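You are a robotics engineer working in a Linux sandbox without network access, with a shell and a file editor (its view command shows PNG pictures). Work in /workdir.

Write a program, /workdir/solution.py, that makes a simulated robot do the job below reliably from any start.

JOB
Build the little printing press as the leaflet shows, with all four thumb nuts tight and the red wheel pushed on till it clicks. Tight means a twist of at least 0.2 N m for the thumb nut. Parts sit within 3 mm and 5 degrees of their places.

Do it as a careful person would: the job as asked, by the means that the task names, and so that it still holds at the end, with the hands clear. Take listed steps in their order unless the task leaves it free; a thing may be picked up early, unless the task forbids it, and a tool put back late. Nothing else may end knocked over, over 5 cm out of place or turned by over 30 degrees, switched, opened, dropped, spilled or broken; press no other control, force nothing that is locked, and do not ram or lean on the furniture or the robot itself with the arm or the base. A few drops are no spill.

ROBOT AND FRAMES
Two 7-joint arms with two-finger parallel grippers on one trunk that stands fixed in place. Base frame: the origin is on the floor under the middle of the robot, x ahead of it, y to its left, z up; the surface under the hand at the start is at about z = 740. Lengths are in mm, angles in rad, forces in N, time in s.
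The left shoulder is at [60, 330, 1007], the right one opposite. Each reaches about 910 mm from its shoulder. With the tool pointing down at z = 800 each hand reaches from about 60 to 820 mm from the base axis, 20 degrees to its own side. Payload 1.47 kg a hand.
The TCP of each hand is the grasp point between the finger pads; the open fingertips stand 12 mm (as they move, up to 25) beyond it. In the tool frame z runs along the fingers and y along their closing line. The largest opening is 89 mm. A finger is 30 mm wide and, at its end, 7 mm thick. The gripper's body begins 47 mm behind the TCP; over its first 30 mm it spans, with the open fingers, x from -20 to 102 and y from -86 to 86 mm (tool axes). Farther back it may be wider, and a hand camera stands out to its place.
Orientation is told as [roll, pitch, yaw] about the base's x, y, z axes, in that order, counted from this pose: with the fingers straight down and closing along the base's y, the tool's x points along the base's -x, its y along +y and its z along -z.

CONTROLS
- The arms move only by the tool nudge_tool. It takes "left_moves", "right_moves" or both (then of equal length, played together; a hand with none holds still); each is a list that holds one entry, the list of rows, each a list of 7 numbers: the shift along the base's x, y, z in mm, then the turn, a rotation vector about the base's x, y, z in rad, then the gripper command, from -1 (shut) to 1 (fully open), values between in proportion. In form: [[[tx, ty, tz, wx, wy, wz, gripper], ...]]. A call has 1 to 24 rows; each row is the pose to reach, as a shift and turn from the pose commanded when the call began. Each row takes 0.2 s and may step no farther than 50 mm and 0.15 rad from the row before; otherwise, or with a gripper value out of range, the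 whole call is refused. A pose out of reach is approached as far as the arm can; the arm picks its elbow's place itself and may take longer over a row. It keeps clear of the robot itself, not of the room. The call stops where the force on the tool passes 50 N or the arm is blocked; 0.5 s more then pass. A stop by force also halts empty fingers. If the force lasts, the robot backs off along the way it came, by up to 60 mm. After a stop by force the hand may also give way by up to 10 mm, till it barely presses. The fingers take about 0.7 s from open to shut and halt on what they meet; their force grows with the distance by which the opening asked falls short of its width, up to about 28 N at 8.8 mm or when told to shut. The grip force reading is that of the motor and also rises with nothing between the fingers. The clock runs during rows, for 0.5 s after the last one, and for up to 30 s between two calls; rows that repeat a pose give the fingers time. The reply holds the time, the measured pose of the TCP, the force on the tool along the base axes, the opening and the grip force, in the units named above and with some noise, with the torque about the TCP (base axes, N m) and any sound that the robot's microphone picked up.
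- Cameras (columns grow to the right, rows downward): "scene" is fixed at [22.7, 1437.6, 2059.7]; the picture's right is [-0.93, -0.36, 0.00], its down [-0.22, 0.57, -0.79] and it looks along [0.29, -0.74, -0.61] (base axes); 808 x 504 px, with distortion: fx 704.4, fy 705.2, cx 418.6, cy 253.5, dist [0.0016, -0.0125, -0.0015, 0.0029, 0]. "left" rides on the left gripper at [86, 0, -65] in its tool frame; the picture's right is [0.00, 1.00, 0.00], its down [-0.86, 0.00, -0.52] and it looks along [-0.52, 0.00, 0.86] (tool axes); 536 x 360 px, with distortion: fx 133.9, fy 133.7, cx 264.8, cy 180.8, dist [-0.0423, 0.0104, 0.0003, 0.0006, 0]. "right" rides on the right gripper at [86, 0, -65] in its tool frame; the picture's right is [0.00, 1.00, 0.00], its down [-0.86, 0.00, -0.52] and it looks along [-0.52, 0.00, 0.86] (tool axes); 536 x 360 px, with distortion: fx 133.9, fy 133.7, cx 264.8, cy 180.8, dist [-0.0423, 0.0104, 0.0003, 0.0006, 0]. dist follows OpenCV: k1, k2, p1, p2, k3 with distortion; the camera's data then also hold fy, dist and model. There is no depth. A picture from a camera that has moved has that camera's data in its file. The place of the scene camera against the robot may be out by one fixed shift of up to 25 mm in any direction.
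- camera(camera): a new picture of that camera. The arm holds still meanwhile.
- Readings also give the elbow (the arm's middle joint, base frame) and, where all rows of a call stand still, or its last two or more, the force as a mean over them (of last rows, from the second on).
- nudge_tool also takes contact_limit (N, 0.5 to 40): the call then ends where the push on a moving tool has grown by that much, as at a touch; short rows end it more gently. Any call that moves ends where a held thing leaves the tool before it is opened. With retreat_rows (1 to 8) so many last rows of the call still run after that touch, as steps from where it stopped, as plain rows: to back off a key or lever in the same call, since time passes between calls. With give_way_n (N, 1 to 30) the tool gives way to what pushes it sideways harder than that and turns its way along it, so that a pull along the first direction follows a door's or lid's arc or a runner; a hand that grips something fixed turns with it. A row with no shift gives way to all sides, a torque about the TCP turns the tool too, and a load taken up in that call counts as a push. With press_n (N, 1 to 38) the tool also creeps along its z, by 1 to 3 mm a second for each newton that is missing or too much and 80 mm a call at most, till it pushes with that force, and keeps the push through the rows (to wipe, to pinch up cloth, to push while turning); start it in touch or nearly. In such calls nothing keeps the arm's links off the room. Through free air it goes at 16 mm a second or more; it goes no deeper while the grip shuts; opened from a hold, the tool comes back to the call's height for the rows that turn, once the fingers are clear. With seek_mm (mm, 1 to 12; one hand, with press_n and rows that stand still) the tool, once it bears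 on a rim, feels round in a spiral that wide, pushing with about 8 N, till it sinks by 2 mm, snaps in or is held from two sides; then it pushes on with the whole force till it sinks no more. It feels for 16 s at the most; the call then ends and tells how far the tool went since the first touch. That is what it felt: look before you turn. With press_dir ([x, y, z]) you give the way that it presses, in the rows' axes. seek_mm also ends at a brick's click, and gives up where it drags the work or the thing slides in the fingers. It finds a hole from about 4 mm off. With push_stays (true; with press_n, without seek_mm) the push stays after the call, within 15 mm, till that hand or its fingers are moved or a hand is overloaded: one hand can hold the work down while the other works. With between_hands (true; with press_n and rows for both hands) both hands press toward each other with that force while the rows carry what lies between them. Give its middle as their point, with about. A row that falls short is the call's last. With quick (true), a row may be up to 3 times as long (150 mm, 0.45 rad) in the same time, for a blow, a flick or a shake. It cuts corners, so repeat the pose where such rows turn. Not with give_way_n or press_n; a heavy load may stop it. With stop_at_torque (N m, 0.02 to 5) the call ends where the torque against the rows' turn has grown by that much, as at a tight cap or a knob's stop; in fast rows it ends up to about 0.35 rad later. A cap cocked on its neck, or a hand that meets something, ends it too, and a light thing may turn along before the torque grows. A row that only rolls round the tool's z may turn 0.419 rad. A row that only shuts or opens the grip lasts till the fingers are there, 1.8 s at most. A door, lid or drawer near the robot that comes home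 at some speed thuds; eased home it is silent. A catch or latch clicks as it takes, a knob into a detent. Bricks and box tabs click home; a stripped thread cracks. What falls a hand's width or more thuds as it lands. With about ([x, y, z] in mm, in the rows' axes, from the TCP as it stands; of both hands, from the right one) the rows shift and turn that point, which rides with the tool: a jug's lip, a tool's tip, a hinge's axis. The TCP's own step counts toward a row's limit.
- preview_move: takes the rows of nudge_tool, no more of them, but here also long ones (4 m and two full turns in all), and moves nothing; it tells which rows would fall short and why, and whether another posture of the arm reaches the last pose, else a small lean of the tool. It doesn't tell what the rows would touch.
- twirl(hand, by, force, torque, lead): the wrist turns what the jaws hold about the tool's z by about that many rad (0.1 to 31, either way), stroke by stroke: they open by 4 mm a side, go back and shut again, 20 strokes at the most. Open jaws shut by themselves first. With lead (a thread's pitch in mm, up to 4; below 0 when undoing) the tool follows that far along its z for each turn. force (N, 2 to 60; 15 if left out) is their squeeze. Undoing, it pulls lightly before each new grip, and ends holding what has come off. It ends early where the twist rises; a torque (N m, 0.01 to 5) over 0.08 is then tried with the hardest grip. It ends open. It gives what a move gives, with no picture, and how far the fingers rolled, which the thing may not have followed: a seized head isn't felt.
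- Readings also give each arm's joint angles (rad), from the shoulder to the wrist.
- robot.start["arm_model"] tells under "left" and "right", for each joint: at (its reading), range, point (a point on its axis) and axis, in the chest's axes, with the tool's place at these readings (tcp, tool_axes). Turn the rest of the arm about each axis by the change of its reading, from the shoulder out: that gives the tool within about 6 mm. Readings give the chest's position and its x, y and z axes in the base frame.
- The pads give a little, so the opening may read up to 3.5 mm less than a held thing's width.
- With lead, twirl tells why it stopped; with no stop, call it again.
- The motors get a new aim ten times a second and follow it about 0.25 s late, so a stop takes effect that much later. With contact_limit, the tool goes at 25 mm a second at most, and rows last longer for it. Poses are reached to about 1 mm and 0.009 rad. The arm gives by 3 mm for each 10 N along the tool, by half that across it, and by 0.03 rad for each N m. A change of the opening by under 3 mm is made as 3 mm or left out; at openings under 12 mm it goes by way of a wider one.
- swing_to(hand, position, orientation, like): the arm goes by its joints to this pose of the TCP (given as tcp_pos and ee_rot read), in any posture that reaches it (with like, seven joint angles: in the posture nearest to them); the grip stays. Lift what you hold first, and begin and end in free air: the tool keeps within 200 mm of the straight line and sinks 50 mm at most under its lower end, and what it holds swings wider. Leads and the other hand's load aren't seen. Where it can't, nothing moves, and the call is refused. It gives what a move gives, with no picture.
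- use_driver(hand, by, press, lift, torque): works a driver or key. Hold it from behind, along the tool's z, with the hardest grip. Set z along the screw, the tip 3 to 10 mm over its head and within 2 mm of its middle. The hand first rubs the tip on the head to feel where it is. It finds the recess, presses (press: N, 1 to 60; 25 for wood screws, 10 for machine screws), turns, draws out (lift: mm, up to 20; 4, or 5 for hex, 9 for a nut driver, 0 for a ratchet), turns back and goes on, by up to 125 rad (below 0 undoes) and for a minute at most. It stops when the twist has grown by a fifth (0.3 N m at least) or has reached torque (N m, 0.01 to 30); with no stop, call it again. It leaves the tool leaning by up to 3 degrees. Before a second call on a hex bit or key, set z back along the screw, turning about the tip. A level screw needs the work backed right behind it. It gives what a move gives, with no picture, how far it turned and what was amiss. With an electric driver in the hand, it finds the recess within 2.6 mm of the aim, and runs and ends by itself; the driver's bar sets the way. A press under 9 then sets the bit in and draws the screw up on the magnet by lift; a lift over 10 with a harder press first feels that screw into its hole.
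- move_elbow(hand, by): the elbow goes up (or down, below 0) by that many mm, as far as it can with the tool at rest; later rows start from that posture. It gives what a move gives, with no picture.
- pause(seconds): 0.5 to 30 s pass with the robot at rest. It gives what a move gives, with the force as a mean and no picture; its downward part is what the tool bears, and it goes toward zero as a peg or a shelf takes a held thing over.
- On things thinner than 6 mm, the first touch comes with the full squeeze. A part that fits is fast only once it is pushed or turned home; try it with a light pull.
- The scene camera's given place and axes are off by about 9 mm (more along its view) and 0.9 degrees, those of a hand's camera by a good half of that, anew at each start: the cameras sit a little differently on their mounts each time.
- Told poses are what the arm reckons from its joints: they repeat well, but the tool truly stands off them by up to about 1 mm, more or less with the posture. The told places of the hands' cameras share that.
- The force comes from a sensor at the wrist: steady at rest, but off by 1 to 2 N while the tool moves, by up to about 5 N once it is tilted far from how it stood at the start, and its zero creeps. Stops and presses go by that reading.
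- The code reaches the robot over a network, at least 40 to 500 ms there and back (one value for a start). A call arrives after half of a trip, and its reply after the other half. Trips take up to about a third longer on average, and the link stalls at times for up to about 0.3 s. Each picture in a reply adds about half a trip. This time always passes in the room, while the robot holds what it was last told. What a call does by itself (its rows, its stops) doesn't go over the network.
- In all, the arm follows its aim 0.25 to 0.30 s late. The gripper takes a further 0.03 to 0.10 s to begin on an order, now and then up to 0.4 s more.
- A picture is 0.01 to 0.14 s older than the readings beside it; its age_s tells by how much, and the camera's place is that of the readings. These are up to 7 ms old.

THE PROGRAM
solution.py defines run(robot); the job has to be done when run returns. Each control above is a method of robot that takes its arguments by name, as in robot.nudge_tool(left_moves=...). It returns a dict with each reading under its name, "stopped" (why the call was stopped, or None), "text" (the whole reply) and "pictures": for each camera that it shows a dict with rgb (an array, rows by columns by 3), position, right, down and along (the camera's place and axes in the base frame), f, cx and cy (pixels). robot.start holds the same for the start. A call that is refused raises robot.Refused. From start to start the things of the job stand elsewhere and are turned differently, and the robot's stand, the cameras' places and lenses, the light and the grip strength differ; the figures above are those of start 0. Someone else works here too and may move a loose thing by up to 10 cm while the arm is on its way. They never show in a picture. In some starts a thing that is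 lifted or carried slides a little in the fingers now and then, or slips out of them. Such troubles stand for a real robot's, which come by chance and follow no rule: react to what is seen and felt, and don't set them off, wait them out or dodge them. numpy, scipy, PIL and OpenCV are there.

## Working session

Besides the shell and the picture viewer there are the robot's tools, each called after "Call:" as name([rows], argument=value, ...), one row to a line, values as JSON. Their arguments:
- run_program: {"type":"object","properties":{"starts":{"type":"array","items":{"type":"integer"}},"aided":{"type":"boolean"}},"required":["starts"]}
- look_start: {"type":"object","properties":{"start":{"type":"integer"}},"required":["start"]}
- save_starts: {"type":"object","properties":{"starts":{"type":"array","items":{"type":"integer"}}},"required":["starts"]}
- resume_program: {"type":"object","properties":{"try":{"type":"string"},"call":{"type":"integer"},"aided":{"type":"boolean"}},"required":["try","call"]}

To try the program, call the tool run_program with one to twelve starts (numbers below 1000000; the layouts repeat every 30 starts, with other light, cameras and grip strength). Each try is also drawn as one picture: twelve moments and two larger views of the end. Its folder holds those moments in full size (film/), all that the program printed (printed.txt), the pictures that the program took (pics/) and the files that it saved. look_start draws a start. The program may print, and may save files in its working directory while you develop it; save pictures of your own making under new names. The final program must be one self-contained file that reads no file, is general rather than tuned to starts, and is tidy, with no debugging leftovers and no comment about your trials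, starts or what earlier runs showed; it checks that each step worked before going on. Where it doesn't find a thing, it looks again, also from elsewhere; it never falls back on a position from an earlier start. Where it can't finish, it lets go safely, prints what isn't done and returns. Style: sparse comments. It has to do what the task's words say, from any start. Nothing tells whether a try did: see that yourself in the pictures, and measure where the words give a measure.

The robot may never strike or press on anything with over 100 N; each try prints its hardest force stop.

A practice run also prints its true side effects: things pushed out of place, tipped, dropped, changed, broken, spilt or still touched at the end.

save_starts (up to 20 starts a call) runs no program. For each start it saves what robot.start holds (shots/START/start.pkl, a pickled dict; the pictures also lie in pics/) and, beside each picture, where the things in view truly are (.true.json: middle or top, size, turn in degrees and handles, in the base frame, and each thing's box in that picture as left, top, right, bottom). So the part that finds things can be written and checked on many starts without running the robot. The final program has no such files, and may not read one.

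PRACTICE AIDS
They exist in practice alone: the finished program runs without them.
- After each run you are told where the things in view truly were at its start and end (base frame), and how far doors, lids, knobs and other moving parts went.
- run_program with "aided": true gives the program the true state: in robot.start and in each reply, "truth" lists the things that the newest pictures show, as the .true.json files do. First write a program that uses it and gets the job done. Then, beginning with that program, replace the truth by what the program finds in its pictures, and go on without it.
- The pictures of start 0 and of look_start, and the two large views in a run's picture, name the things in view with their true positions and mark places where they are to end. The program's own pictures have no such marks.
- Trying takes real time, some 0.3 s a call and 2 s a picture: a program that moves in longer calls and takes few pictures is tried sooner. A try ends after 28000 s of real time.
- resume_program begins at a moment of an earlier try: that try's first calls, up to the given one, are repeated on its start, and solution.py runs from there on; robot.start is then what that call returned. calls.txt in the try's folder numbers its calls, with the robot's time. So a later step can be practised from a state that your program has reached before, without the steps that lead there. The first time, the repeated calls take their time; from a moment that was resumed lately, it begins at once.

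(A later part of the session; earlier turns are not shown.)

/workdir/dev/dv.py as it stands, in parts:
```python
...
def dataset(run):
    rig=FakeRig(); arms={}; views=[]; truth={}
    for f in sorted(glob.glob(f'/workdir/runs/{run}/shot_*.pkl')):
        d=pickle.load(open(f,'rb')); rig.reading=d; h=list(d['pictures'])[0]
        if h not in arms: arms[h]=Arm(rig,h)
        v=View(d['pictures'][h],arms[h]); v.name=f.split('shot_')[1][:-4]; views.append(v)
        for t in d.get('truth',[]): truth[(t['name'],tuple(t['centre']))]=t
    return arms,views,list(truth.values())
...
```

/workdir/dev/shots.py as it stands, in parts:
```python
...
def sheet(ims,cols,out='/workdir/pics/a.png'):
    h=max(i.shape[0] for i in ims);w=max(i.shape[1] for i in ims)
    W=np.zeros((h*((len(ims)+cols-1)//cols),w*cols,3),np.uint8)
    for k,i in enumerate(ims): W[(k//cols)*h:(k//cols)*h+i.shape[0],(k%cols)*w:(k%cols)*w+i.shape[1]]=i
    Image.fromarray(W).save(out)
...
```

```bash
cd /workdir/dev; cat xlib.py dv.py build.py sub.py
```

```text
import pickle
np.set_printoptions(suppress=True,linewidth=200,precision=2)
FRS={(366.3, 138.8, 1108.1): (650,-100)}
NAMES={'bronze bearing':'bronze bearing','drive roller':'drive roller','orange guide roller':'guide roller','brown press bed':'bed','dark top roller':'top roller','white bearing':'white bearing','black bridge':'bridge','thumb nut':'thumb nut','red hand wheel':'wheel'}
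def true_thing(t):
    k=KINDS[NAMES[t['name']]]; R=rot(EZ*np.radians(t['yaw']+90))
    if k.name in('drive roller','wheel') and R[0,0]<0: R=R@rot(EZ*np.pi)
    return Thing(k,pose(np.array(t['centre'])-R@k.solid.middle,R))
class XRig(Rig):
    n=0; calls=0
    def call(s,name,**k):
        r=super().call(name,**k); s.calls+=1
        if r.get('stopped') or 'out of reach' in r['text'] or 'click' in r['text'] or 'thud' in r['text']:
            print('   [%d %s] stop=%s'%(s.calls,name,r.get('stopped')), {k:v for k,v in r.items() if 'sound' in k or 'heard' in k})
        return r
    def look(s,arm,tag=''):
        v=super().look(arm); d=dict(s.reading); d['mount']=arm.mount; d['F']=s.F; d['things']=[(t.kind.name,t.T) for t in s.things]
        pickle.dump(d,open(f'shot_{s.calls:03d}_{arm.hand}_{tag}.pkl','wb')); return v
    def save(s,name):
        pickle.dump(dict(F=s.F,mounts=[a.mount for a in s.arms],things=[(t.kind.name,t.T,t.seat) for t in s.things],rests=[T for _,T in s.rests]),open(name,'wb'))
def dd(A,B):
    return np.r_[A[:3,3]-B[:3,3],np.degrees(rotvec(A[:3,:3]@B[:3,:3].T))].round(1)
def xsetup(rig,x,y):
    rig.F=flat(x,y,TABLE); seen={}
    def note():
        for t in rig.reading.get('truth',[]):
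            if t['name'] in NAMES: seen[(t['name'],tuple(t['centre']))]=t
    note()
    for a in rig.arms: a.swing(tool_pose(vec(360,470*a.side,1030,0,0,1.57*a.side)))
    for a in rig.arms:
        s=a.side; rig.use(a); views=[]
        for st in ([x-20,y+s*10,935,0,0,s*0.45 if s*(s*330-y)>100 else s*0.9],[x-10,y,935,0,0,s*1.57],[x+20,y,935,0,-0.4,s*3.14]):
            rig.travel(a,tool_pose(a.raised(np.array(st,float),0))); views.append(rig.look(a,'cal')); note()
        F,sup,xx=calibrate(views,rig.F,(10,7,5,3,2,1.5,1.5)); print(a.hand,'cal',sup,dd(F,rig.F),xx[6:12]); rig.F=F
    rig.things=[true_thing(t) for t in seen.values()]
    rs=[t for t in rig.things if 'roller' in t.kind.name]; c=np.mean([t.T[:3,3] for t in rs],0)
    rig.rests=[(ROLLER_REST,pose((c[0],c[1],740),rs[0].T[:3,:3]))]+[(WHEEL_REST,pose((*t.T[:2,3],740),t.T[:3,:3])) for t in rig.things if t.kind.name=='wheel']
    print(len(rig.things),'things')
def xplan(rig,t,G,rise=None,arms=None):
    k=t.kind; obs=rig.obstacles(t)
    return best_plan([(Stop(a,k,t.T,obs),Stop(a,k,G,obs,rise or k.rise,EZ if rise else k.way,0 if rise else k.drop)) for a in arms or rig.arms])
def frc(a): return a.get('force').round(1), a.get('ft_torque').round(2)
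def xtake(rig,t,p):
    a=p.arm; rig.use(a); tool=t.T@p.turn@p.hold
    rig.travel(a,tool@flat(0,0,-HOVER),p.gap); v=rig.look(a,'hover'); f0=frc(a)
    T,sup,sp=settle(t.kind.solid,t.T,[v],[4,4,0.4,.003,.003,.06],(4,3,2,1.5,1.5),rig.solids(t))
    print(' hover',round(sup,2),dd(T,t.T),sp[:3]); t.T=T; tool=t.T@p.turn@p.hold
    a.line(tool@flat(0,0,-22)); ok=a.line(tool,0.08,contact_limit=6); print(' at',ok,dd(a.T,tool))
    a.jaws(0); print(' gap',a.gap,'width',p.width,'grip',a.get('gripper_force'),frc(a))
    t.hold=inv(p.hold)@pose(); t.hold[:3,3]+=(inv(a.T)@tool)[:3,3]*(1,0,1)
    up=shifted(a.T,30*EZ); a.send(spread([stance(a.T),stance(up)],0.25)+[up]*3); f1=frc(a); print(' load',f1[0]-f0[0],f1[1]-f0[1],'gap',a.gap)
def xaim(rig,t,p,tag='aim'):
    a=p.arm; v=rig.look(a,tag); tool=a.T
    others=[o for o in rig.solids(t)[1:]]+[(t.kind.solid,tool@t.hold)]
    F,supF,_=settle(FRAME,rig.F,[v],[1,1,0.7,.002,.002,.004],(3,2,1.5,1.5),others)
    cam=inv(v.T)@tool; S=t.kind.solid
    d,sup,sp=align(S,[v],lambda x,k:cam@nudged(t.hold,x,S.middle),[1.5,0.8,0.7,.004,.03,.004],(3,2,1.5,1.5),rig.solids(t))
    t.hold=nudged(t.hold,d,S.middle)
    print(' aim frame',round(supF,2),dd(F,rig.F),'part',round(sup,2),d[:3],np.degrees(d[3:]),'+-',sp[:3],np.degrees(sp[3:]))
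    return F@inv(rig.F)@p.goal
def xmount(rig,t,k,arms=None):
    kind=t.kind; G=rig.F@flat(*kind.seats[k]); p=xplan(rig,t,G,arms=arms)
    if p is None:
        for x,y in ((430,60),(400,0),(430,130)):
            St=flat(x,y,TABLE-kind.solid.low[2],np.pi/2)
            if clearance([(kind.solid,St)],rig.obstacles(t),1e3)>-1 and min(np.linalg.norm(o.T[:2,3]-(x,y)) for o in rig.things if o is not t)>90: break
        p=xplan(rig,t,St,rise=25); print(kind.name,'staging',p.arm.hand,p.width); xtake(rig,t,p); a=p.arm
        tool=p.goal@inv(t.hold); rig.travel(a,shifted(tool,15*EZ),held=t); a.line(shifted(tool,-1*EZ),0.04,contact_limit=4); a.jaws(p.width+12); t.T=p.goal; a.line(a.T@flat(0,0,-40))
        p=xplan(rig,t,G,arms=arms)
    print(kind.name,k,p.arm.hand,'drop',p.drop,'put',np.degrees(stance(p.goal@p.hold)[3:]).round())
    xtake(rig,t,p); a=p.arm
    rig.travel(a,shifted(p.goal,p.way*p.rise)@inv(t.hold),held=t)
    goal=xaim(rig,t,p)
    return p,goal
def xlower(rig,t,p,goal,limit=5):
    a=p.arm; tool=goal@inv(t.hold); end=shifted(tool,p.way*(p.drop if p.drop else -1.5)); top=shifted(tool,p.way*p.rise)
    a.send([top,top]); f0=frc(a)
    for tries in range(2):
        ok=a.line(end,0.05,contact_limit=limit); print(' lower',ok,dd(a.T,tool),frc(a)[0]-f0[0],frc(a)[1]-f0[1])
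        if ok or (a.T[:3,3]-end[:3,3])@p.way<3: break
        rig.look(a,'blocked')
        r=rig.call('nudge_tool',**{a.hand+'_moves':[[[0,0,0,0,0,0,-1]]*2]},press_n=5,seek_mm=3,press_dir=(-p.way).tolist()); print(' seek',r['text'][-330:],dd(a.T,tool))
        if (a.T[:3,3]-end[:3,3])@p.way<1: break
    return tool
def xrelease(rig,t,p,k):
    a=p.arm; a.jaws(p.width+9); t.T=rig.F@inv(rig.F)@p.goal; t.seat=k
    b=a.T@flat(0,0,-18); c=shifted(b,p.way*max(p.rise-18,30)); c=tool_pose(a.raised(stance(c),0)); a.send(spread([stance(a.T),stance(b),stance(c)],0.5)+[c]*2)
    v=rig.look(a,'placed'); T,sup,sp=settle(t.kind.solid,t.T,[v],[1.5,1.5,3,.02,.02,.02],(4,3,2,1.5),rig.solids(t))
    print(' placed',round(sup,2),dd(T,t.T),sp[:3],'truth',[(x['centre'],x['yaw'],x['tilt'],x['foot_top_z']) for x in rig.reading.get('truth',[]) if NAMES.get(x['name'])==t.kind.name and np.linalg.norm(x['centre']-t.middle)<40],'t',rig.reading['time_s'],'call',rig.calls)
def xresume(robot,state,start=0):
    rig=XRig.__new__(XRig); base=pickle.load(open(f'/workdir/shots/{start}/start.pkl','rb')); rig.robot=robot; rig.reading={**base,**robot.start}
    rig.arms=[Arm(rig,h) for h in HANDS]; d=pickle.load(open(state,'rb')); rig.F=d['F']; rig.things=[]
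    rig.calls=int(state.split('_')[-1][:-4])
    for a,m in zip(rig.arms,d['mounts']): a.mount=m; a.asked=a.gap
    for k,T,seat in d['things']:
        t=Thing(KINDS[k],T); t.seat=seat; rig.things.append(t)
    rig.rests=list(zip((ROLLER_REST,WHEEL_REST),d['rests']))
    rig.busy=max(rig.arms,key=lambda a:a.T[0,3])
    return rig
def xlower(rig,t,p,goal,limit=4):
    a=p.arm; tool=goal@inv(t.hold); end=p.drop if p.drop else -1.5; top=shifted(tool,p.way*p.rise)
    side=[vec(x,0,0) for x in (0,.8,-.8,1.6,-1.6,2.4,-2.4)]
    if t.kind.name in('bridge','thumb nut','wheel'):
        u,w=(EY,EZ) if t.kind.name=='wheel' else (EX,EY)
        side=[vec(0,0,0)]+[r*(u*np.cos(k*np.pi/3+r)+w*np.sin(k*np.pi/3+r)) for r in (1.2,2.2) for k in range(6)]
    h=p.rise
    for d in side:
        s=shifted(tool,d+p.way*h); a.send([s,s]); f0=frc(a)
        ok=a.line(shifted(tool,d+p.way*end),0.05,contact_limit=limit); h=(a.T[:3,3]-tool[:3,3])@p.way
        print(' lower',d,ok,dd(a.T,tool),frc(a)[0]-f0[0],frc(a)[1]-f0[1])
        if ok or h-end<2.5: break
        if not d.any(): rig.look(a,'blocked')
        h+=2
    return tool
def xpush(rig,t,a,z,yaw,force=8):
    m=t.middle; G=tool_pose(vec(m[0],m[1],TABLE+z+fingertip(0)+18,0,0,yaw)); rig.travel(a,G,0)
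    r=rig.call('nudge_tool',**{a.hand+'_moves':[[[0,0,0,0,0,0,-1]]*14]},press_n=force); print(' push tip z',a.T[2,3]-fingertip(0)-TABLE,frc(a))
    a.line(G); rig.look(a,'pushed'); print(' truth',[(x['centre'],x['yaw'],x['tilt'],x['foot_top_z']) for x in rig.reading.get('truth',[]) if NAMES.get(x['name']) in(t.kind.name,'top roller') and np.linalg.norm(x['centre']-t.middle)<80])
import sys,glob,pickle,time,json
for f in sorted(glob.glob('/workdir/dev/src/*.py')): exec(compile(open(f).read(),f,'exec'))
from shots import sheet,gam
np.set_printoptions(suppress=True,linewidth=200,precision=2)
class FakeRig: pass
def dataset(run):
    rig=FakeRig(); arms={}; views=[]; truth={}
    for f in sorted(glob.glob(f'/workdir/runs/{run}/shot_*.pkl')):
        d=pickle.load(open(f,'rb')); rig.reading=d; h=list(d['pictures'])[0]
        if h not in arms: arms[h]=Arm(rig,h)
        v=View(d['pictures'][h],arms[h]); v.name=f.split('shot_')[1][:-4]; views.append(v)
        for t in d.get('truth',[]): truth[(t['name'],tuple(t['centre']))]=t
    return arms,views,list(truth.values())
def overlay(v,items,size=500,pad=8,others=()):
    E=[v.edges(S,inv(v.T)@T,others) for S,T in items]; uv=np.vstack([e[1] for e in E]); o=np.concatenate([e[4] for e in E])
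    if not len(uv): return np.zeros((10,10,3),np.uint8)
    x0,y0=np.maximum(uv.min(0)-pad,0).astype(int); x1,y1=(uv.max(0)+pad).astype(int)
    sub=(v.rgb[y0:y1,x0:x1]*255).astype(np.uint8); z=size/max(sub.shape[:2])
    im=gam(cv2.resize(sub,None,fx=z,fy=z,interpolation=cv2.INTER_CUBIC))
    for p,a in zip(uv,o): cv2.circle(im,tuple(np.round(((p-[x0,y0]+.5)*z-.5)*16).astype(int).tolist()),14,(255,0,0) if a else (0,255,255),-1,cv2.LINE_AA,4)
    return im[::-1,::-1].copy()
NAMES={'bronze bearing':'bronze bearing','drive roller':'drive roller','orange guide roller':'guide roller','brown press bed':'bed','dark top roller':'top roller','white bearing':'white bearing','black bridge':'bridge','thumb nut':'thumb nut','red hand wheel':'wheel'}
SOL={k:Solid(v) for k,v in SHAPES.items()}
def true_pose(t):
    k=NAMES[t['name']]; S=SOL[k]; R=rot(EZ*np.radians(t['yaw']+90))
    return k,pose(np.array(t['centre'])-R@S.middle,R)
def crop(v,c,size,n=520,g=0.7,items=(),others=()):
    eye=v.T[:3,3]; d=unit(np.array(c,float)-eye); ex=-v.T[:3,0]; ex=unit(ex-d*(ex@d)); ey=np.cross(d,ex)
    a=np.linspace(-size/2,size/2,n); P=np.array(c)+a[None,:,None]*ex+a[:,None,None]*ey
    uv=v.project(apply(inv(v.T),P)).astype(np.float32)
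    im=gam((np.clip(cv2.remap(v.rgb,uv[...,0],uv[...,1],cv2.INTER_CUBIC),0,1)*255).astype(np.uint8),g)
    for S,T in items:
        e=v.edges(S,inv(v.T)@T,others); r=apply(T,e[0])-eye; r=r/(r@d)[:,None]*np.linalg.norm(np.array(c)-eye)
        for p,o in zip(np.c_[r@ex,r@ey]/size*(n-1)+(n-1)/2,e[4]): cv2.circle(im,tuple(np.round(p*16).astype(int).tolist()),14,(255,0,0) if o else (0,255,255),-1,cv2.LINE_AA,4)
    return im
def shot(f):
    f=glob.glob(f if f.startswith('/') else f'/workdir/runs/{f}*')[0]
    d=pickle.load(open(f,'rb')); rig=FakeRig(); rig.reading=d; h=list(d['pictures'])[0]; a=Arm(rig,h); a.mount=d['mount']
    v=View(d['pictures'][h],a); v.d=d; v.name=f.split('shot_')[1][:-4]; return v
import sys,glob
parts=[f for f in sorted(glob.glob('/workdir/dev/src/*.py'))]
extra=sys.argv[1:]
txt=''.join(open(f).read() for f in parts)+''.join('\n\n'+open('/workdir/dev/'+f).read() for f in extra)
open('/workdir/solution.py','w').write(txt)
compile(txt,'solution.py','exec'); print(len(txt.splitlines()),'lines')
def sub(p,*pairs):
    p='/workdir/dev/'+p; s=open(p).read()
    for a,b in pairs:
        assert s.count(a)==1,(s.count(a),a)
        s=s.replace(a,b)
    open(p,'w').write(s)
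```

```bash
cd /workdir/dev; for f in x1.py x2.py x3.py x4.py x5.py x6.py x_survey2.py t_col.py truthworld.py t_plan.py shots.py m_frames.py; do echo "### $f"; cat $f; done; ls /workdir/runs; ls /workdir/runs/011_start2 /workdir/shots/0 /workdir/shots/0/pics
```

```text
### x1.py
def run(robot):
    rig=XRig(robot); xsetup(rig,650,-100)
    for name in ('bronze bearing','drive roller','guide roller','bed'):
        kind=KINDS[name]
        for k in range(len(kind.seats)):
            t=min([t for t in rig.things if t.kind is kind and t.seat is None],key=lambda t:t.T[0,3])
            arms=[rig.arms[0]] if name=='guide roller' else None
            p,goal=xmount(rig,t,k); xlower(rig,t,p,goal); xrelease(rig,t,p,k); rig.save(f'state_{rig.calls}.pkl')
### x2.py
def run(robot):
    rig=xresume(robot,'/workdir/runs/012_start0/state_112.pkl')
    for name in ('bed','top roller','white bearing','bridge'):
        kind=KINDS[name]
        for k in range(len(kind.seats)):
            t=min([t for t in rig.things if t.kind is kind and t.seat is None],key=lambda t:t.T[0,3])
            p,goal=xmount(rig,t,k); xlower(rig,t,p,goal); xrelease(rig,t,p,k)
            if name=='white bearing': xpush(rig,t,p.arm,140,np.pi)
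            rig.save(f'state_{rig.calls}.pkl')
### x3.py
def nuts(rig): return [(x['centre'],x['yaw'],x['tilt'],x['foot_top_z']) for x in rig.reading.get('truth',[]) if x['name']=='thumb nut' and x['centre'][2]>800]
def run(robot):
    rig=xresume(robot,'/workdir/runs/013_start0/state_221.pkl')
    kind=KINDS['thumb nut']; k=3
    t=min([t for t in rig.things if t.kind is kind and t.seat is None],key=lambda t:t.T[0,3])
    p,goal=xmount(rig,t,k,arms=[rig.arms[1]]); a=p.arm
    tool=goal@inv(t.hold); top=shifted(tool,EZ*p.rise); a.send([top,top]); rig.save(f'state_{rig.calls}.pkl')
    ok=a.line(tool,0.03,contact_limit=4); print('lower',ok,dd(a.T,tool),frc(a)); rig.look(a,'on'); print(nuts(rig),rig.calls)
    for i in range(3):
        r=rig.call('twirl',hand='right',by=6.3,lead=1.0,torque=0.3); print(r['text'].split('chest axes')[-1][60:], dd(a.T,tool),a.gap,r['time_s']); 
        if i==0: print(r['text'])
        rig.look(a,'twirl'); print(nuts(rig),rig.calls)
### x4.py
def nuts(rig): return [(x['centre'],x['yaw'],x['tilt'],x['foot_top_z']) for x in rig.reading.get('truth',[]) if x['name']=='thumb nut' and x['centre'][2]>800]
def about(T,c,a,dz=0): return pose(c+EZ*dz)@pose(R=rot(EZ*a))@pose(-c)@T
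def run(robot):
    rig=xresume(robot,'/workdir/dev/state_239.pkl'); a=rig.arms[1]
    kind=KINDS['thumb nut']
    t=min([t for t in rig.things if t.kind is kind and t.seat is None],key=lambda t:t.T[0,3]); t.seat=3; t.T=rig.F@flat(-60,-42,136)
    G=tool_pose(vec(589.8,-142.3,a.T[2,3],0,0,0.87)); a.line(G)
    r=rig.call('twirl',hand='right',by=31,lead=1.0,torque=0.25); print(r['text'].split('chest axes')[-1][60:],r['stopped'],dd(a.T,G),r['time_s'])
    rig.look(a,'twirl'); print(nuts(rig),rig.calls)
    G=tool_pose(vec(589.8,-142.3,a.T[2,3],0,0,1.57)); a.line(G); a.jaws(0); c=G[:3,3].copy(); f0=frc(a); print(f0,a.gap)
    for i in range(1,16):
        ang=0.04*i if i<10 else 0.36+0.12*(i-9); T=about(G,c,-ang); a.send([T]*3); print(round(ang,2),frc(a)[1][2],frc(a)[0],a.gap,end=' | ')
        if 'crack' in rig.reading['text']: print('CRACK',rig.reading['text'][-200:])
    a.jaws(36); rig.look(a,'twirl'); print(nuts(rig),rig.calls)
    a.line(shifted(a.T,40*EZ))
    t=[t for t in rig.things if t.kind is kind and t.seat is None and 500<t.T[0,3]<600][0]
    p,goal=xmount(rig,t,0,arms=[a]) if 0 else (None,None)
    rig.save(f'state_{rig.calls}.pkl')
### x5.py
def nuts(rig): return [(x['centre'],x['yaw'],x['tilt'],x['foot_top_z']) for x in rig.reading.get('truth',[]) if x['name']=='thumb nut' and x['centre'][2]>800]
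def about(T,c,a,dz=0): return pose(c+EZ*dz)@pose(R=rot(EZ*a))@pose(-c)@T
def run(robot):
    rig=xresume(robot,'/workdir/runs/015_start0/state_262.pkl'); a=rig.arms[1]
    G=tool_pose(vec(590.3,-142.0,906,0,0,2.6)); a.line(shifted(G,30*EZ)); a.line(G); c=G[:3,3].copy()
    for s in range(3):
        a.line(G); a.jaws(0); print(frc(a))
        N=[about(G,c,-0.05*i) for i in range(1,47)]
        ok=a.send(N,stop_at_torque=0.05); print(ok,rig.reading['stopped'],dd(a.T,G),frc(a))
        if not ok: break
        a.jaws(36)
    G=a.T
    for i in range(1,19):
        ang=0.03*i if i<11 else 0.3+0.1*(i-10); T=about(G,c,-ang); a.send([T]*3); print(round(ang,2),frc(a)[1][2],frc(a)[0][2],end=' | ')
        if 'crack' in rig.reading['text']: print('CRACK',rig.reading['text'][-200:])
        if i==10: rig.look(a,'twirl'); print(nuts(rig),rig.calls)
    a.jaws(36); rig.look(a,'twirl'); print(nuts(rig),rig.calls)
    a.line(shifted(a.T,40*EZ))
    t=[t for t in rig.things if t.kind.name=='wheel'][0]
    p,goal=xmount(rig,t,0); a=p.arm; rig.save(f'state_{rig.calls}.pkl')
    tool=xlower(rig,t,p,goal); rig.look(a,'wheel'); print([x for x in rig.reading['truth'] if 'hand wheel' in x['name'] or 'drive' in x['name']],rig.calls)
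    T0=a.T
    for i in range(1,16):
        a.send([shifted(T0,EX*i)]*3); print(i,dd(a.T,tool)[:3],frc(a)[0],frc(a)[1][1])
        if 'click' in rig.reading['text']: print(rig.reading['text'][-200:],[k for k in rig.reading]); break
        if abs(frc(a)[0][0])>42: break
    rig.look(a,'wheel'); print([x for x in rig.reading['truth'] if 'hand wheel' in x['name'] or 'drive' in x['name']],rig.calls)
### x6.py
def run(robot):
    rig=xresume(robot,'/workdir/runs/015_start0/state_262.pkl'); a=rig.arms[1]; rig.calls=291
    t=[t for t in rig.things if t.kind.name=='wheel'][0]
    tr=lambda:print([(x['centre'],x['yaw'],x['tilt']) for x in rig.reading['truth'] if 'hand wheel' in x['name'] or 'drive' in x['name']],rig.calls)
    p,goal=xmount(rig,t,0); a=p.arm; rig.save(f'state_{rig.calls}.pkl'); tr()
    tool=xlower(rig,t,p,goal); rig.look(a,'wheel'); tr()
    T0=a.T
    for i in range(1,16):
        a.send([shifted(T0,EX*i)]*3); print(i,dd(a.T,tool)[:3],frc(a)[0],frc(a)[1][1])
        if 'click' in rig.reading['text']: print(rig.reading['text'][-200:],[k for k in rig.reading]); break
        if abs(frc(a)[0][0])>42: break
    rig.look(a,'wheel'); tr()
    a.jaws(36); a.line(a.T@flat(0,0,-40)); rig.look(a,'wheel'); tr()
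### x_survey2.py
import pickle
class Rig:
    def __init__(s,robot):
        s.robot=robot; s.reading=dict(robot.start); s.arms={h:Arm(s,h) for h in HANDS}; s.n=0
    def call(s,name,**k):
        r=getattr(s.robot,name)(**k); s.reading.update(r)
        if r['stopped'] or 'out of reach' in r['text']: print('STOP',r['text'][-300:])
        return r
    def shot(s,h,tag):
        r=s.call('camera',camera=h); d=dict(s.reading); d['pictures']=r['pictures']
        pickle.dump(d,open(f'shot_{s.n:03d}_{h}_{tag}.pkl','wb')); s.n+=1
FR={(366.3, 138.8, 1108.1): [653.717, -97.706, -0.005, 0], (435.7, 156.7, 1057.1): [649.698, -146.246, 0.007, 1], (385.5, 66.2, 1143.6): [652.91, -203.019, 0.008, 2], (343.0, 189.2, 1114.3): [658.466, -102.395, 0.003, 3], (480.3, 351.6, 1057.0): [654.303, 3.877, -0.001, 4], (380.1, 92.5, 1134.7): [656.021, -155.219, -0.001, 5], (374.0, 116.2, 1150.6): [654.558, -309.479, 0.021, 6], (363.5, 146.6, 1086.8): [655.494, -103.616, 0.01, 7], (354.5, 164.7, 1107.1): [648.293, -152.529, -0.004, 8], (405.2, 224.5, 1089.7): [656.398, -6.191, 0.014, 9], (372.4, 121.3, 1142.5): [652.978, -200.981, 0.013, 10], (405.0, 224.6, 1070.5): [658.057, -101.506, -0.012, 11], (368.9, 131.7, 1115.5): [702.607, -108.438, -0.0, 12], (365.5, 140.9, 1128.0): [656.303, 3.703, -0.003, 13], (416.8, 201.7, 1063.8): [653.779, -5.192, 0.009, 14], (406.2, 221.1, 1076.0): [650.043, -105.488, 0.007, 15], (423.5, 325.9, 1048.8): [656.834, 102.187, 0.042, 16], (427.2, 247.9, 1100.6): [657.639, -52.124, 0.024, 17], (346.9, 181.7, 1140.2): [656.761, -2.153, -0.003, 18], (370.5, 124.6, 1146.8): [705.511, -51.387, 0.008, 19], (429.5, 172.9, 1059.9): [647.757, -97.699, 0.025, 20], (378.9, 100.7, 1067.5): [642.346, -101.473, 0.002, 21], (386.6, 254.6, 1107.2): [656.483, 3.117, 0.014, 22], (373.0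, 121.3, 1110.1): [657.551, -55.189, -0.005, 23], (378.4, 100.2, 1118.7): [650.753, -153.5, 0.0, 24], (399.0, 234.6, 1097.6): [653.143, 2.899, 0.007, 25], (375.8, 112.0, 1073.5): [661.448, -147.881, -0.005, 26], (358.6, 157.2, 1109.1): [652.438, -103.943, -0.005, 27], (371.5, 123.6, 1106.7): [657.721, -198.219, 0.015, 28], (414.2, 206.5, 1071.8): [659.241, -46.985, -0.001, 29]}
def run(robot):
    rig=Rig(robot)
    key=tuple(robot.start['left_tcp_pos'])
    f=FR[min(FR,key=lambda k:np.linalg.norm(np.array(k)-key))]
    F=flat(f[0],f[1],TABLE,f[2]); obs=[(FRAME,F)]
    for h in HANDS:
        d=dict(rig.reading); d['pictures']={h:robot.start['pictures'][h]}
        pickle.dump(d,open(f'shot_{rig.n:03d}_{h}_start.pkl','wb')); rig.n+=1
    def go(a,s,tag=None,holds=2):
        s=a.raised(np.array(s,float),0); G=tool_pose(s)
        r=a.route(a.T,a.q,G,[(gripper(88)[0],np.eye(4))],obs)
        if r is None: print('no route',a.hand,s.round(2)); return
        a.send(r[0]+[G]*holds); e0=np.r_[a.T[:3,3]-G[:3,3],1e3*rotvec(a.T[:3,:3]@G[:3,:3].T)]
        if tag: rig.shot(a.hand,tag)
        if VERB:
            rig.call('pause',seconds=0.5); e1=np.r_[a.T[:3,3]-G[:3,3],1e3*rotvec(a.T[:3,:3]@G[:3,:3].T)]
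            print(a.hand,tag,s.round(1),len(r[0]),'e0',e0.round(1),'e1',e1.round(1),'dq',(a.q-r[1]).round(2))
    VERB=False
    np.set_printoptions(suppress=True,linewidth=200)
    park=lambda a:np.array([360,a.side*470,1030,0,0,a.side*1.57])
    L,R=rig.arms['left'],rig.arms['right']
    for a in (L,R):
        a.swing(tool_pose(park(a)))
        if f[3]==2: print(a.q,a.upright(a.T).round(2),rig.reading['time_s'])
    for a in (R,L):
        s=a.side; x,y=f[:2]
        go(a,[520,y+s*330,990,0,0,s*0.7],'side')
        go(a,[x-20,y+s*10,935,0,0,s*0.45 if s*(s*330-y)>100 else s*0.9],'cal')
        go(a,[x-10,y-s*0,935,0,0,s*1.57],'cal')
        go(a,[x+20,y,935,0,-0.4,s*3.14],'cal')
        go(a,[x+30,y+s*280,960,0,-0.5,s*3.14],'back')
        go(a,[450,y+s*230,960,0,-0.5,s*3.14],'near')
        go(a,park(a),holds=0)
        if f[3]==2: print(a.q)
### t_col.py
from dv import *
FC=pickle.load(open('frames_coarse.pkl','rb')); out={}; DATA=[]; ims=[]
for d in sorted(glob.glob('../runs/009*')+glob.glob('../runs/011*')):
    run=d.split('/')[-1]; s=int(run.split('start')[1]); arms,views,truth=dataset(run)
    f=FC[s]; F0=flat(round(f[0]/50)*50,round(f[1]/50)*50,TABLE)
    for h in ('right','left'):
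        V=[v for v in views if v.arm.hand==h and 'start' not in v.name]
        F,sup,x=calibrate(V,F0,(12,10,8,6,4,3,2)); F,sup,x=calibrate(V,F,(2,1.5,1.5))
        print(s,h,F[:3,3]-F0[:3,3],round(heading(F),4),round(sup,2),'per view',np.abs(x[12:].reshape(-1,6)).max(0)*[1,1,1,1e3,1e3,1e3])
        out[run,h]=(F,arms[h].mount)
    things=[true_pose(t) for t in truth if t['name'] in NAMES]
    V=[v for v in views if 'start' not in v.name]; ref=[]
    for i,(k,T) in enumerate(things):
        others=[(FRAME,F)]+[(SOL[a],b) for j,(a,b) in enumerate(things) if j!=i]
        W=sorted(V,key=lambda v:np.linalg.norm(v.T[:3,3]-T[:3,3]))[:6]
        T2,sup,_=settle(SOL[k],T,W,[1,1,.3,.01,.01,.02] if k!='bed' else [2,2,3,.1,.1,.02],others=others,reaches=(3,2,1.5) if k!='bed' else (8,6,4,3,2,1.5))
        ref.append((k,T2,sup,T2[:3,3]-T[:3,3]))
    out[run]=ref
    scene=[(FRAME,F)]+[(SOL[k],T) for k,T,_,_ in ref]
    for v in V:
        uv=np.stack(np.meshgrid(np.arange(536),np.arange(278)),-1).reshape(-1,2); rays=v.rays(uv); eye=v.T[:3,3]
        best=(TABLE-eye[2])/np.minimum(rays[:,2],-1e-3); P=eye+rays*best[:,None]
        lab=np.where((P[:,0]>300)&(P[:,0]<860)&(np.abs(P[:,1]+100)<600),'table','').astype('U16')
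        for (S,T),nm in zip(scene+[v.fingers],['frame']+[r[0] for r in ref]+['']):
            near=np.nonzero(np.linalg.norm(np.cross(rays,apply(T,S.middle)-eye),axis=1)<S.radius)[0]
            for ch in np.array_split(near,max(1,len(near)//8000)):
                if not len(ch): continue
                t,p,_=S.cast(apply(inv(T),eye),rays[ch]@T[:3,:3]); m=t<best[ch]; best[ch[m]]=t[m]
                st=S.stuff[p[m]]; lab[ch[m]]=np.where((st=='black')&(nm=='top roller'),'dark',np.where((st=='steel')&(nm=='drive roller'),'drive',st))
        names,L=np.unique(lab,return_inverse=True); L=L.reshape(278,536).astype(np.uint8)
        core=cv2.erode(L,np.ones((3,3)))==cv2.dilate(L,np.ones((3,3)))
        I=cv2.GaussianBlur(v.rgb,(0,0),0.7)[:278]
        tab=np.median(I[L==list(names).index('table')],0)
        for j,n in enumerate(names):
            px=I[(L==j)&core]
            if n and len(px): DATA.append((str(n),s,v.name,tab,px[np.random.permutation(len(px))[:60]]))
pickle.dump(out,open('cal.pkl','wb')); pickle.dump(DATA,open('col.pkl','wb'))
for k in SOL:
    R=[r for run in out if isinstance(run,str) for r in out[run] if r[0]==k]
    print(k,'support',np.percentile([r[2] for r in R],[0,25,50,100]),'err mean',np.mean([r[3] for r in R],0),'sd',np.std([r[3] for r in R],0))
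### truthworld.py
from dv import *
FC=pickle.load(open('/workdir/dev/frames_coarse.pkl','rb'))
def truth_things(s):
    seen={}
    for c in ('scene','left','right'):
        d=json.load(open(f'/workdir/shots/{s}/pics/000_{c}.true.json'))
        for t in (d if isinstance(d,list) else d['things']): seen[(t['name'],tuple(t['centre']))]=t
    return list(seen.values())
def world(s):
    rig=FakeRig(); rig.reading=pickle.load(open(f'/workdir/shots/{s}/start.pkl','rb'))
    arms=[Arm(rig,h) for h in HANDS]
    F=flat(round(FC[s][0]/50)*50,round(FC[s][1]/50)*50,740)
    things=[]
    for t in truth_things(s):
        k,T=true_pose(t)
        if k in('drive roller','wheel') and T[0,0]<0: T=T@pose(R=rot(EZ*np.pi)); T[:3,3]=np.array(t['centre'])-T[:3,:3]@SOL[k].middle
        things.append(Thing(KINDS[k],T))
    return rig,arms,F,things
### t_plan.py
from truthworld import *
for s in map(int,sys.argv[1:]):
    rig,arms,F,things=world(s)
    fix=[(FRAME,F),(LEAFLET,F)]
    rs=[t for t in things if 'roller' in t.kind.name]; R=rs[0].T[:3,:3]; c=np.mean([t.T[:3,3] for t in rs],0)
    fix.append((ROLLER_REST,pose((c[0],c[1],740),R)))
    for t in things:
        if t.kind.name=='wheel': fix.append((WHEEL_REST,pose((*t.T[:2,3],740),t.T[:3,:3])))
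    print('layout',s,F[:2,3],len(things))
    for kind in KINDS.values():
        for seat in kind.seats:
            t0=time.time()
            loose=[t for t in things if t.kind is kind and t.seat is None]
            if not loose: print('  none',kind.name); continue
            t=loose[0]; obs=fix+[(o.kind.solid,o.T) for o in things if o is not t]
            G=F@flat(*seat)
            pairs=[(Stop(a,kind,t.T,obs),Stop(a,kind,G,obs,kind.rise,kind.way,kind.drop)) for a in arms]
            p=best_plan(pairs)
            if p is None: print(f'  {kind.name:15s} NO PLAN at',t.T[:2,3],f'{time.time()-t0:.1f}s')
            else: print(f'  {kind.name:15s} {p.arm.hand:5s} cost {p.cost:.2f} w{p.width} gap {p.gap} drop {p.drop} pick',np.degrees(stance(t.T@p.turn@p.hold)[3:]).round(),'put',np.degrees(stance(p.goal@p.hold)[3:]).round(),(p.hold[:3,3]+p.hold[:3,2]*fingertip(p.width)).round(1),f'{time.time()-t0:.1f}s')
            t.seat=seat; t.T=G
### shots.py
import glob,pickle,sys
from geo import *
def load(run):
    out=[]
    for f in sorted(glob.glob(f'/workdir/runs/{run}*/shot_*.pkl')):
        d=pickle.load(open(f,'rb')); c=Cam(list(d['pictures'].values())[0]); c.name=f.split('shot_')[1][:-4]; c.reply=d; out.append(c)
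    return out
def sheet(ims,cols,out='/workdir/pics/a.png'):
    h=max(i.shape[0] for i in ims);w=max(i.shape[1] for i in ims)
    W=np.zeros((h*((len(ims)+cols-1)//cols),w*cols,3),np.uint8)
    for k,i in enumerate(ims): W[(k//cols)*h:(k//cols)*h+i.shape[0],(k%cols)*w:(k%cols)*w+i.shape[1]]=i
    Image.fromarray(W).save(out)
def virt(c,target,size,n=400,gamma=1):
    t=np.array(target,float); d=t-c.p; d/=np.linalg.norm(d)
    ex=-c.R[0]-d*(-c.R[0]@d); ex/=np.linalg.norm(ex); ey=np.cross(d,ex)
    im=ortho(c,t,ex,ey,size,size,size/n)
    return (255*(im/255.)**gamma).astype(np.uint8)
def grid(im,w,h,res,step=10,x0=0,y0=0,flipy=True):
    im=im.copy()
    for v in np.arange(-300,301,step):
        px=int(round((v-x0+w/2)/res-.5))
        if 0<=px<im.shape[1]:
            im[:,px]=im[:,px]*0.6+np.array([255,255,255])*0.4; cv2.putText(im,str(v),(px+2,12),0,0.35,(255,0,0),1)
    for v in np.arange(-300,1001,step):
        py=int(round(((y0-v if flipy else v-y0)+h/2)/res-.5))
        if 0<=py<im.shape[0]:
            im[py]=im[py]*0.6+np.array([255,255,255])*0.4; cv2.putText(im,str(v),(2,py-2),0,0.35,(255,0,0),1)
    return im
def gam(im,g=0.7): return (255*(im/255.)**g).astype(np.uint8)
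### m_frames.py
from fitdev import *
import m_frame
from scipy.optimize import minimize
P=dict(cx=60,th=6,hl=104,zs=84,tw=54,zt=124,sw=10.4,zb=47,ny=80,nw=4.4,nz=66,z0=36,ch=3,cz=5,nc=3,ncz=4,sy=42,sr=3,sz=148)
pieces=m_frame.build(list(P.values())); green=[p for p in pieces if p[1]=='green']
def sil(c,pieces,M):
    m=np.zeros(c.rgb.shape[:2],np.uint8)
    for r,_ in pieces:
        uv=project(c,apply(M,r.reshape(-1,3))); cv2.fillConvexPoly(m,cv2.convexHull(np.round(uv*16).astype(np.int32)),1,8,4)
    return m
out={}
for s in range(30):
    st=pickle.load(open(f'/workdir/shots/{s}/start.pkl','rb'))
    V=[Cam(st['pictures'][h]) for h in ('left','right')]; Ms=[];pts=[]
    for c in V:
        I=cv2.GaussianBlur(c.rgb.astype(np.float32),(0,0),0.6)+3
        m=(I[...,1]>I[...,0]*1.15)&(I[...,1]>I[...,2]*1.05)&(I[...,1]>15); m[285:]=0
        vv,uu=np.nonzero(m); Pp=c.onz(np.c_[uu,vv],815); k=(Pp[:,0]<850)&(Pp[:,0]>400)&(np.abs(Pp[:,1])<450); m[vv[~k],uu[~k]]=0; pts.append(Pp[k])
        Ms.append(np.where(m,1,np.where(c.rgb.max(2)<45,0,-0.7)))
    p=np.median(np.vstack(pts),0)
    f=lambda t:-sum((sil(c,green,inv(camT(c))@flat(t[0],t[1],740,t[2]/100))*m).sum() for c,m in zip(V,Ms))
    best=min((minimize(f,[p[0]+dx,p[1],a],method='Nelder-Mead',options=dict(initial_simplex=np.array([p[0]+dx,p[1],a])+np.vstack([np.zeros(3),np.eye(3)*20]),xatol=1,fatol=1)) for a in (-20,20) for dx in (0,-30)),key=lambda r:r.fun)
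    t=best.x; F=flat(t[0],t[1],740,t[2]/100); out[s]=[t[0],t[1],t[2]/100]
    studs=apply(F,[[60,42,0],[60,-42,0]])[:,:2]
    d=[np.linalg.norm(studs-[60,sy],axis=1).round() for sy in (330,-330)]
    print(s,t[:2].round(),round(np.degrees(t[2]/100),1),round(best.fun),'far studs L',d[0],'R',d[1])
pickle.dump(out,open('frames_coarse.pkl','wb'))
003_start3
004_start0
005_start0
006_start0
007_start18
008_start20
009_start0
009_start1
010_start0
011_start12
011_start17
011_start18
011_start2
011_start22
011_start28
011_start4
011_start5
011_start7
011_start9
012_start0
013_start0
014_start0
015_start0
016_start0
017_start0
/workdir/runs/011_start2:
calls.txt
film
film.png
pics
printed.txt
shot_000_left_start.pkl
shot_001_right_start.pkl
shot_002_right_side.pkl
shot_003_right_cal.pkl
shot_004_right_cal.pkl
shot_005_right_cal.pkl
shot_006_right_back.pkl
shot_007_right_near.pkl
shot_008_left_side.pkl
shot_009_left_cal.pkl
shot_010_left_cal.pkl
shot_011_left_cal.pkl
shot_012_left_back.pkl
shot_013_left_near.pkl
solution.py

/workdir/shots/0:
pics
start.pkl

/workdir/shots/0/pics:
000_left.json
000_left.png
000_left.true.json
000_right.json
000_right.png
000_right.true.json
000_scene.json
000_scene.png
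000_scene.true.json
```

View /workdir/start0/pics/000_scene.png

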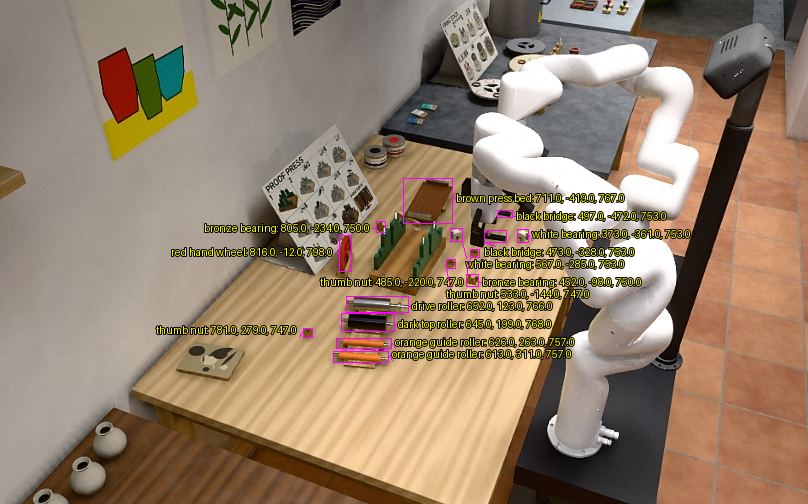

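View /workdir/start0/pics/000_left.png

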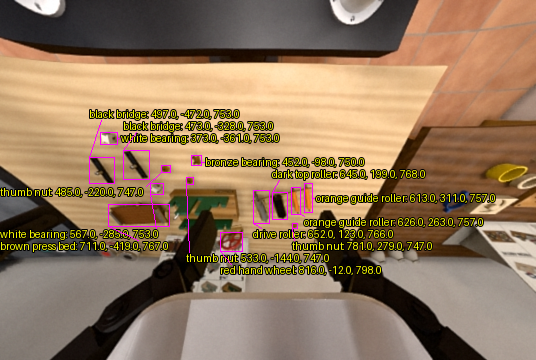

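```bash
cd /workdir/dev; export OMP_NUM_THREADS=1 OPENBLAS_NUM_THREADS=1; cat > v1.py <<'E'
from dv import *
arms,views,truth=dataset(sys.argv[1])
sheet([(v.rgb[:285]*255).astype(np.uint8)[::-1,::-1].copy() for v in views[2:]],3)
print([v.name for v in views[2:]])
E
python v1.py 011_start9
```

```text
['002_right_side', '003_right_cal', '004_right_cal', '005_right_cal', '006_right_back', '007_right_near', '008_left_side', '009_left_cal', '010_left_cal', '011_left_cal', '012_left_back', '013_left_near']
```

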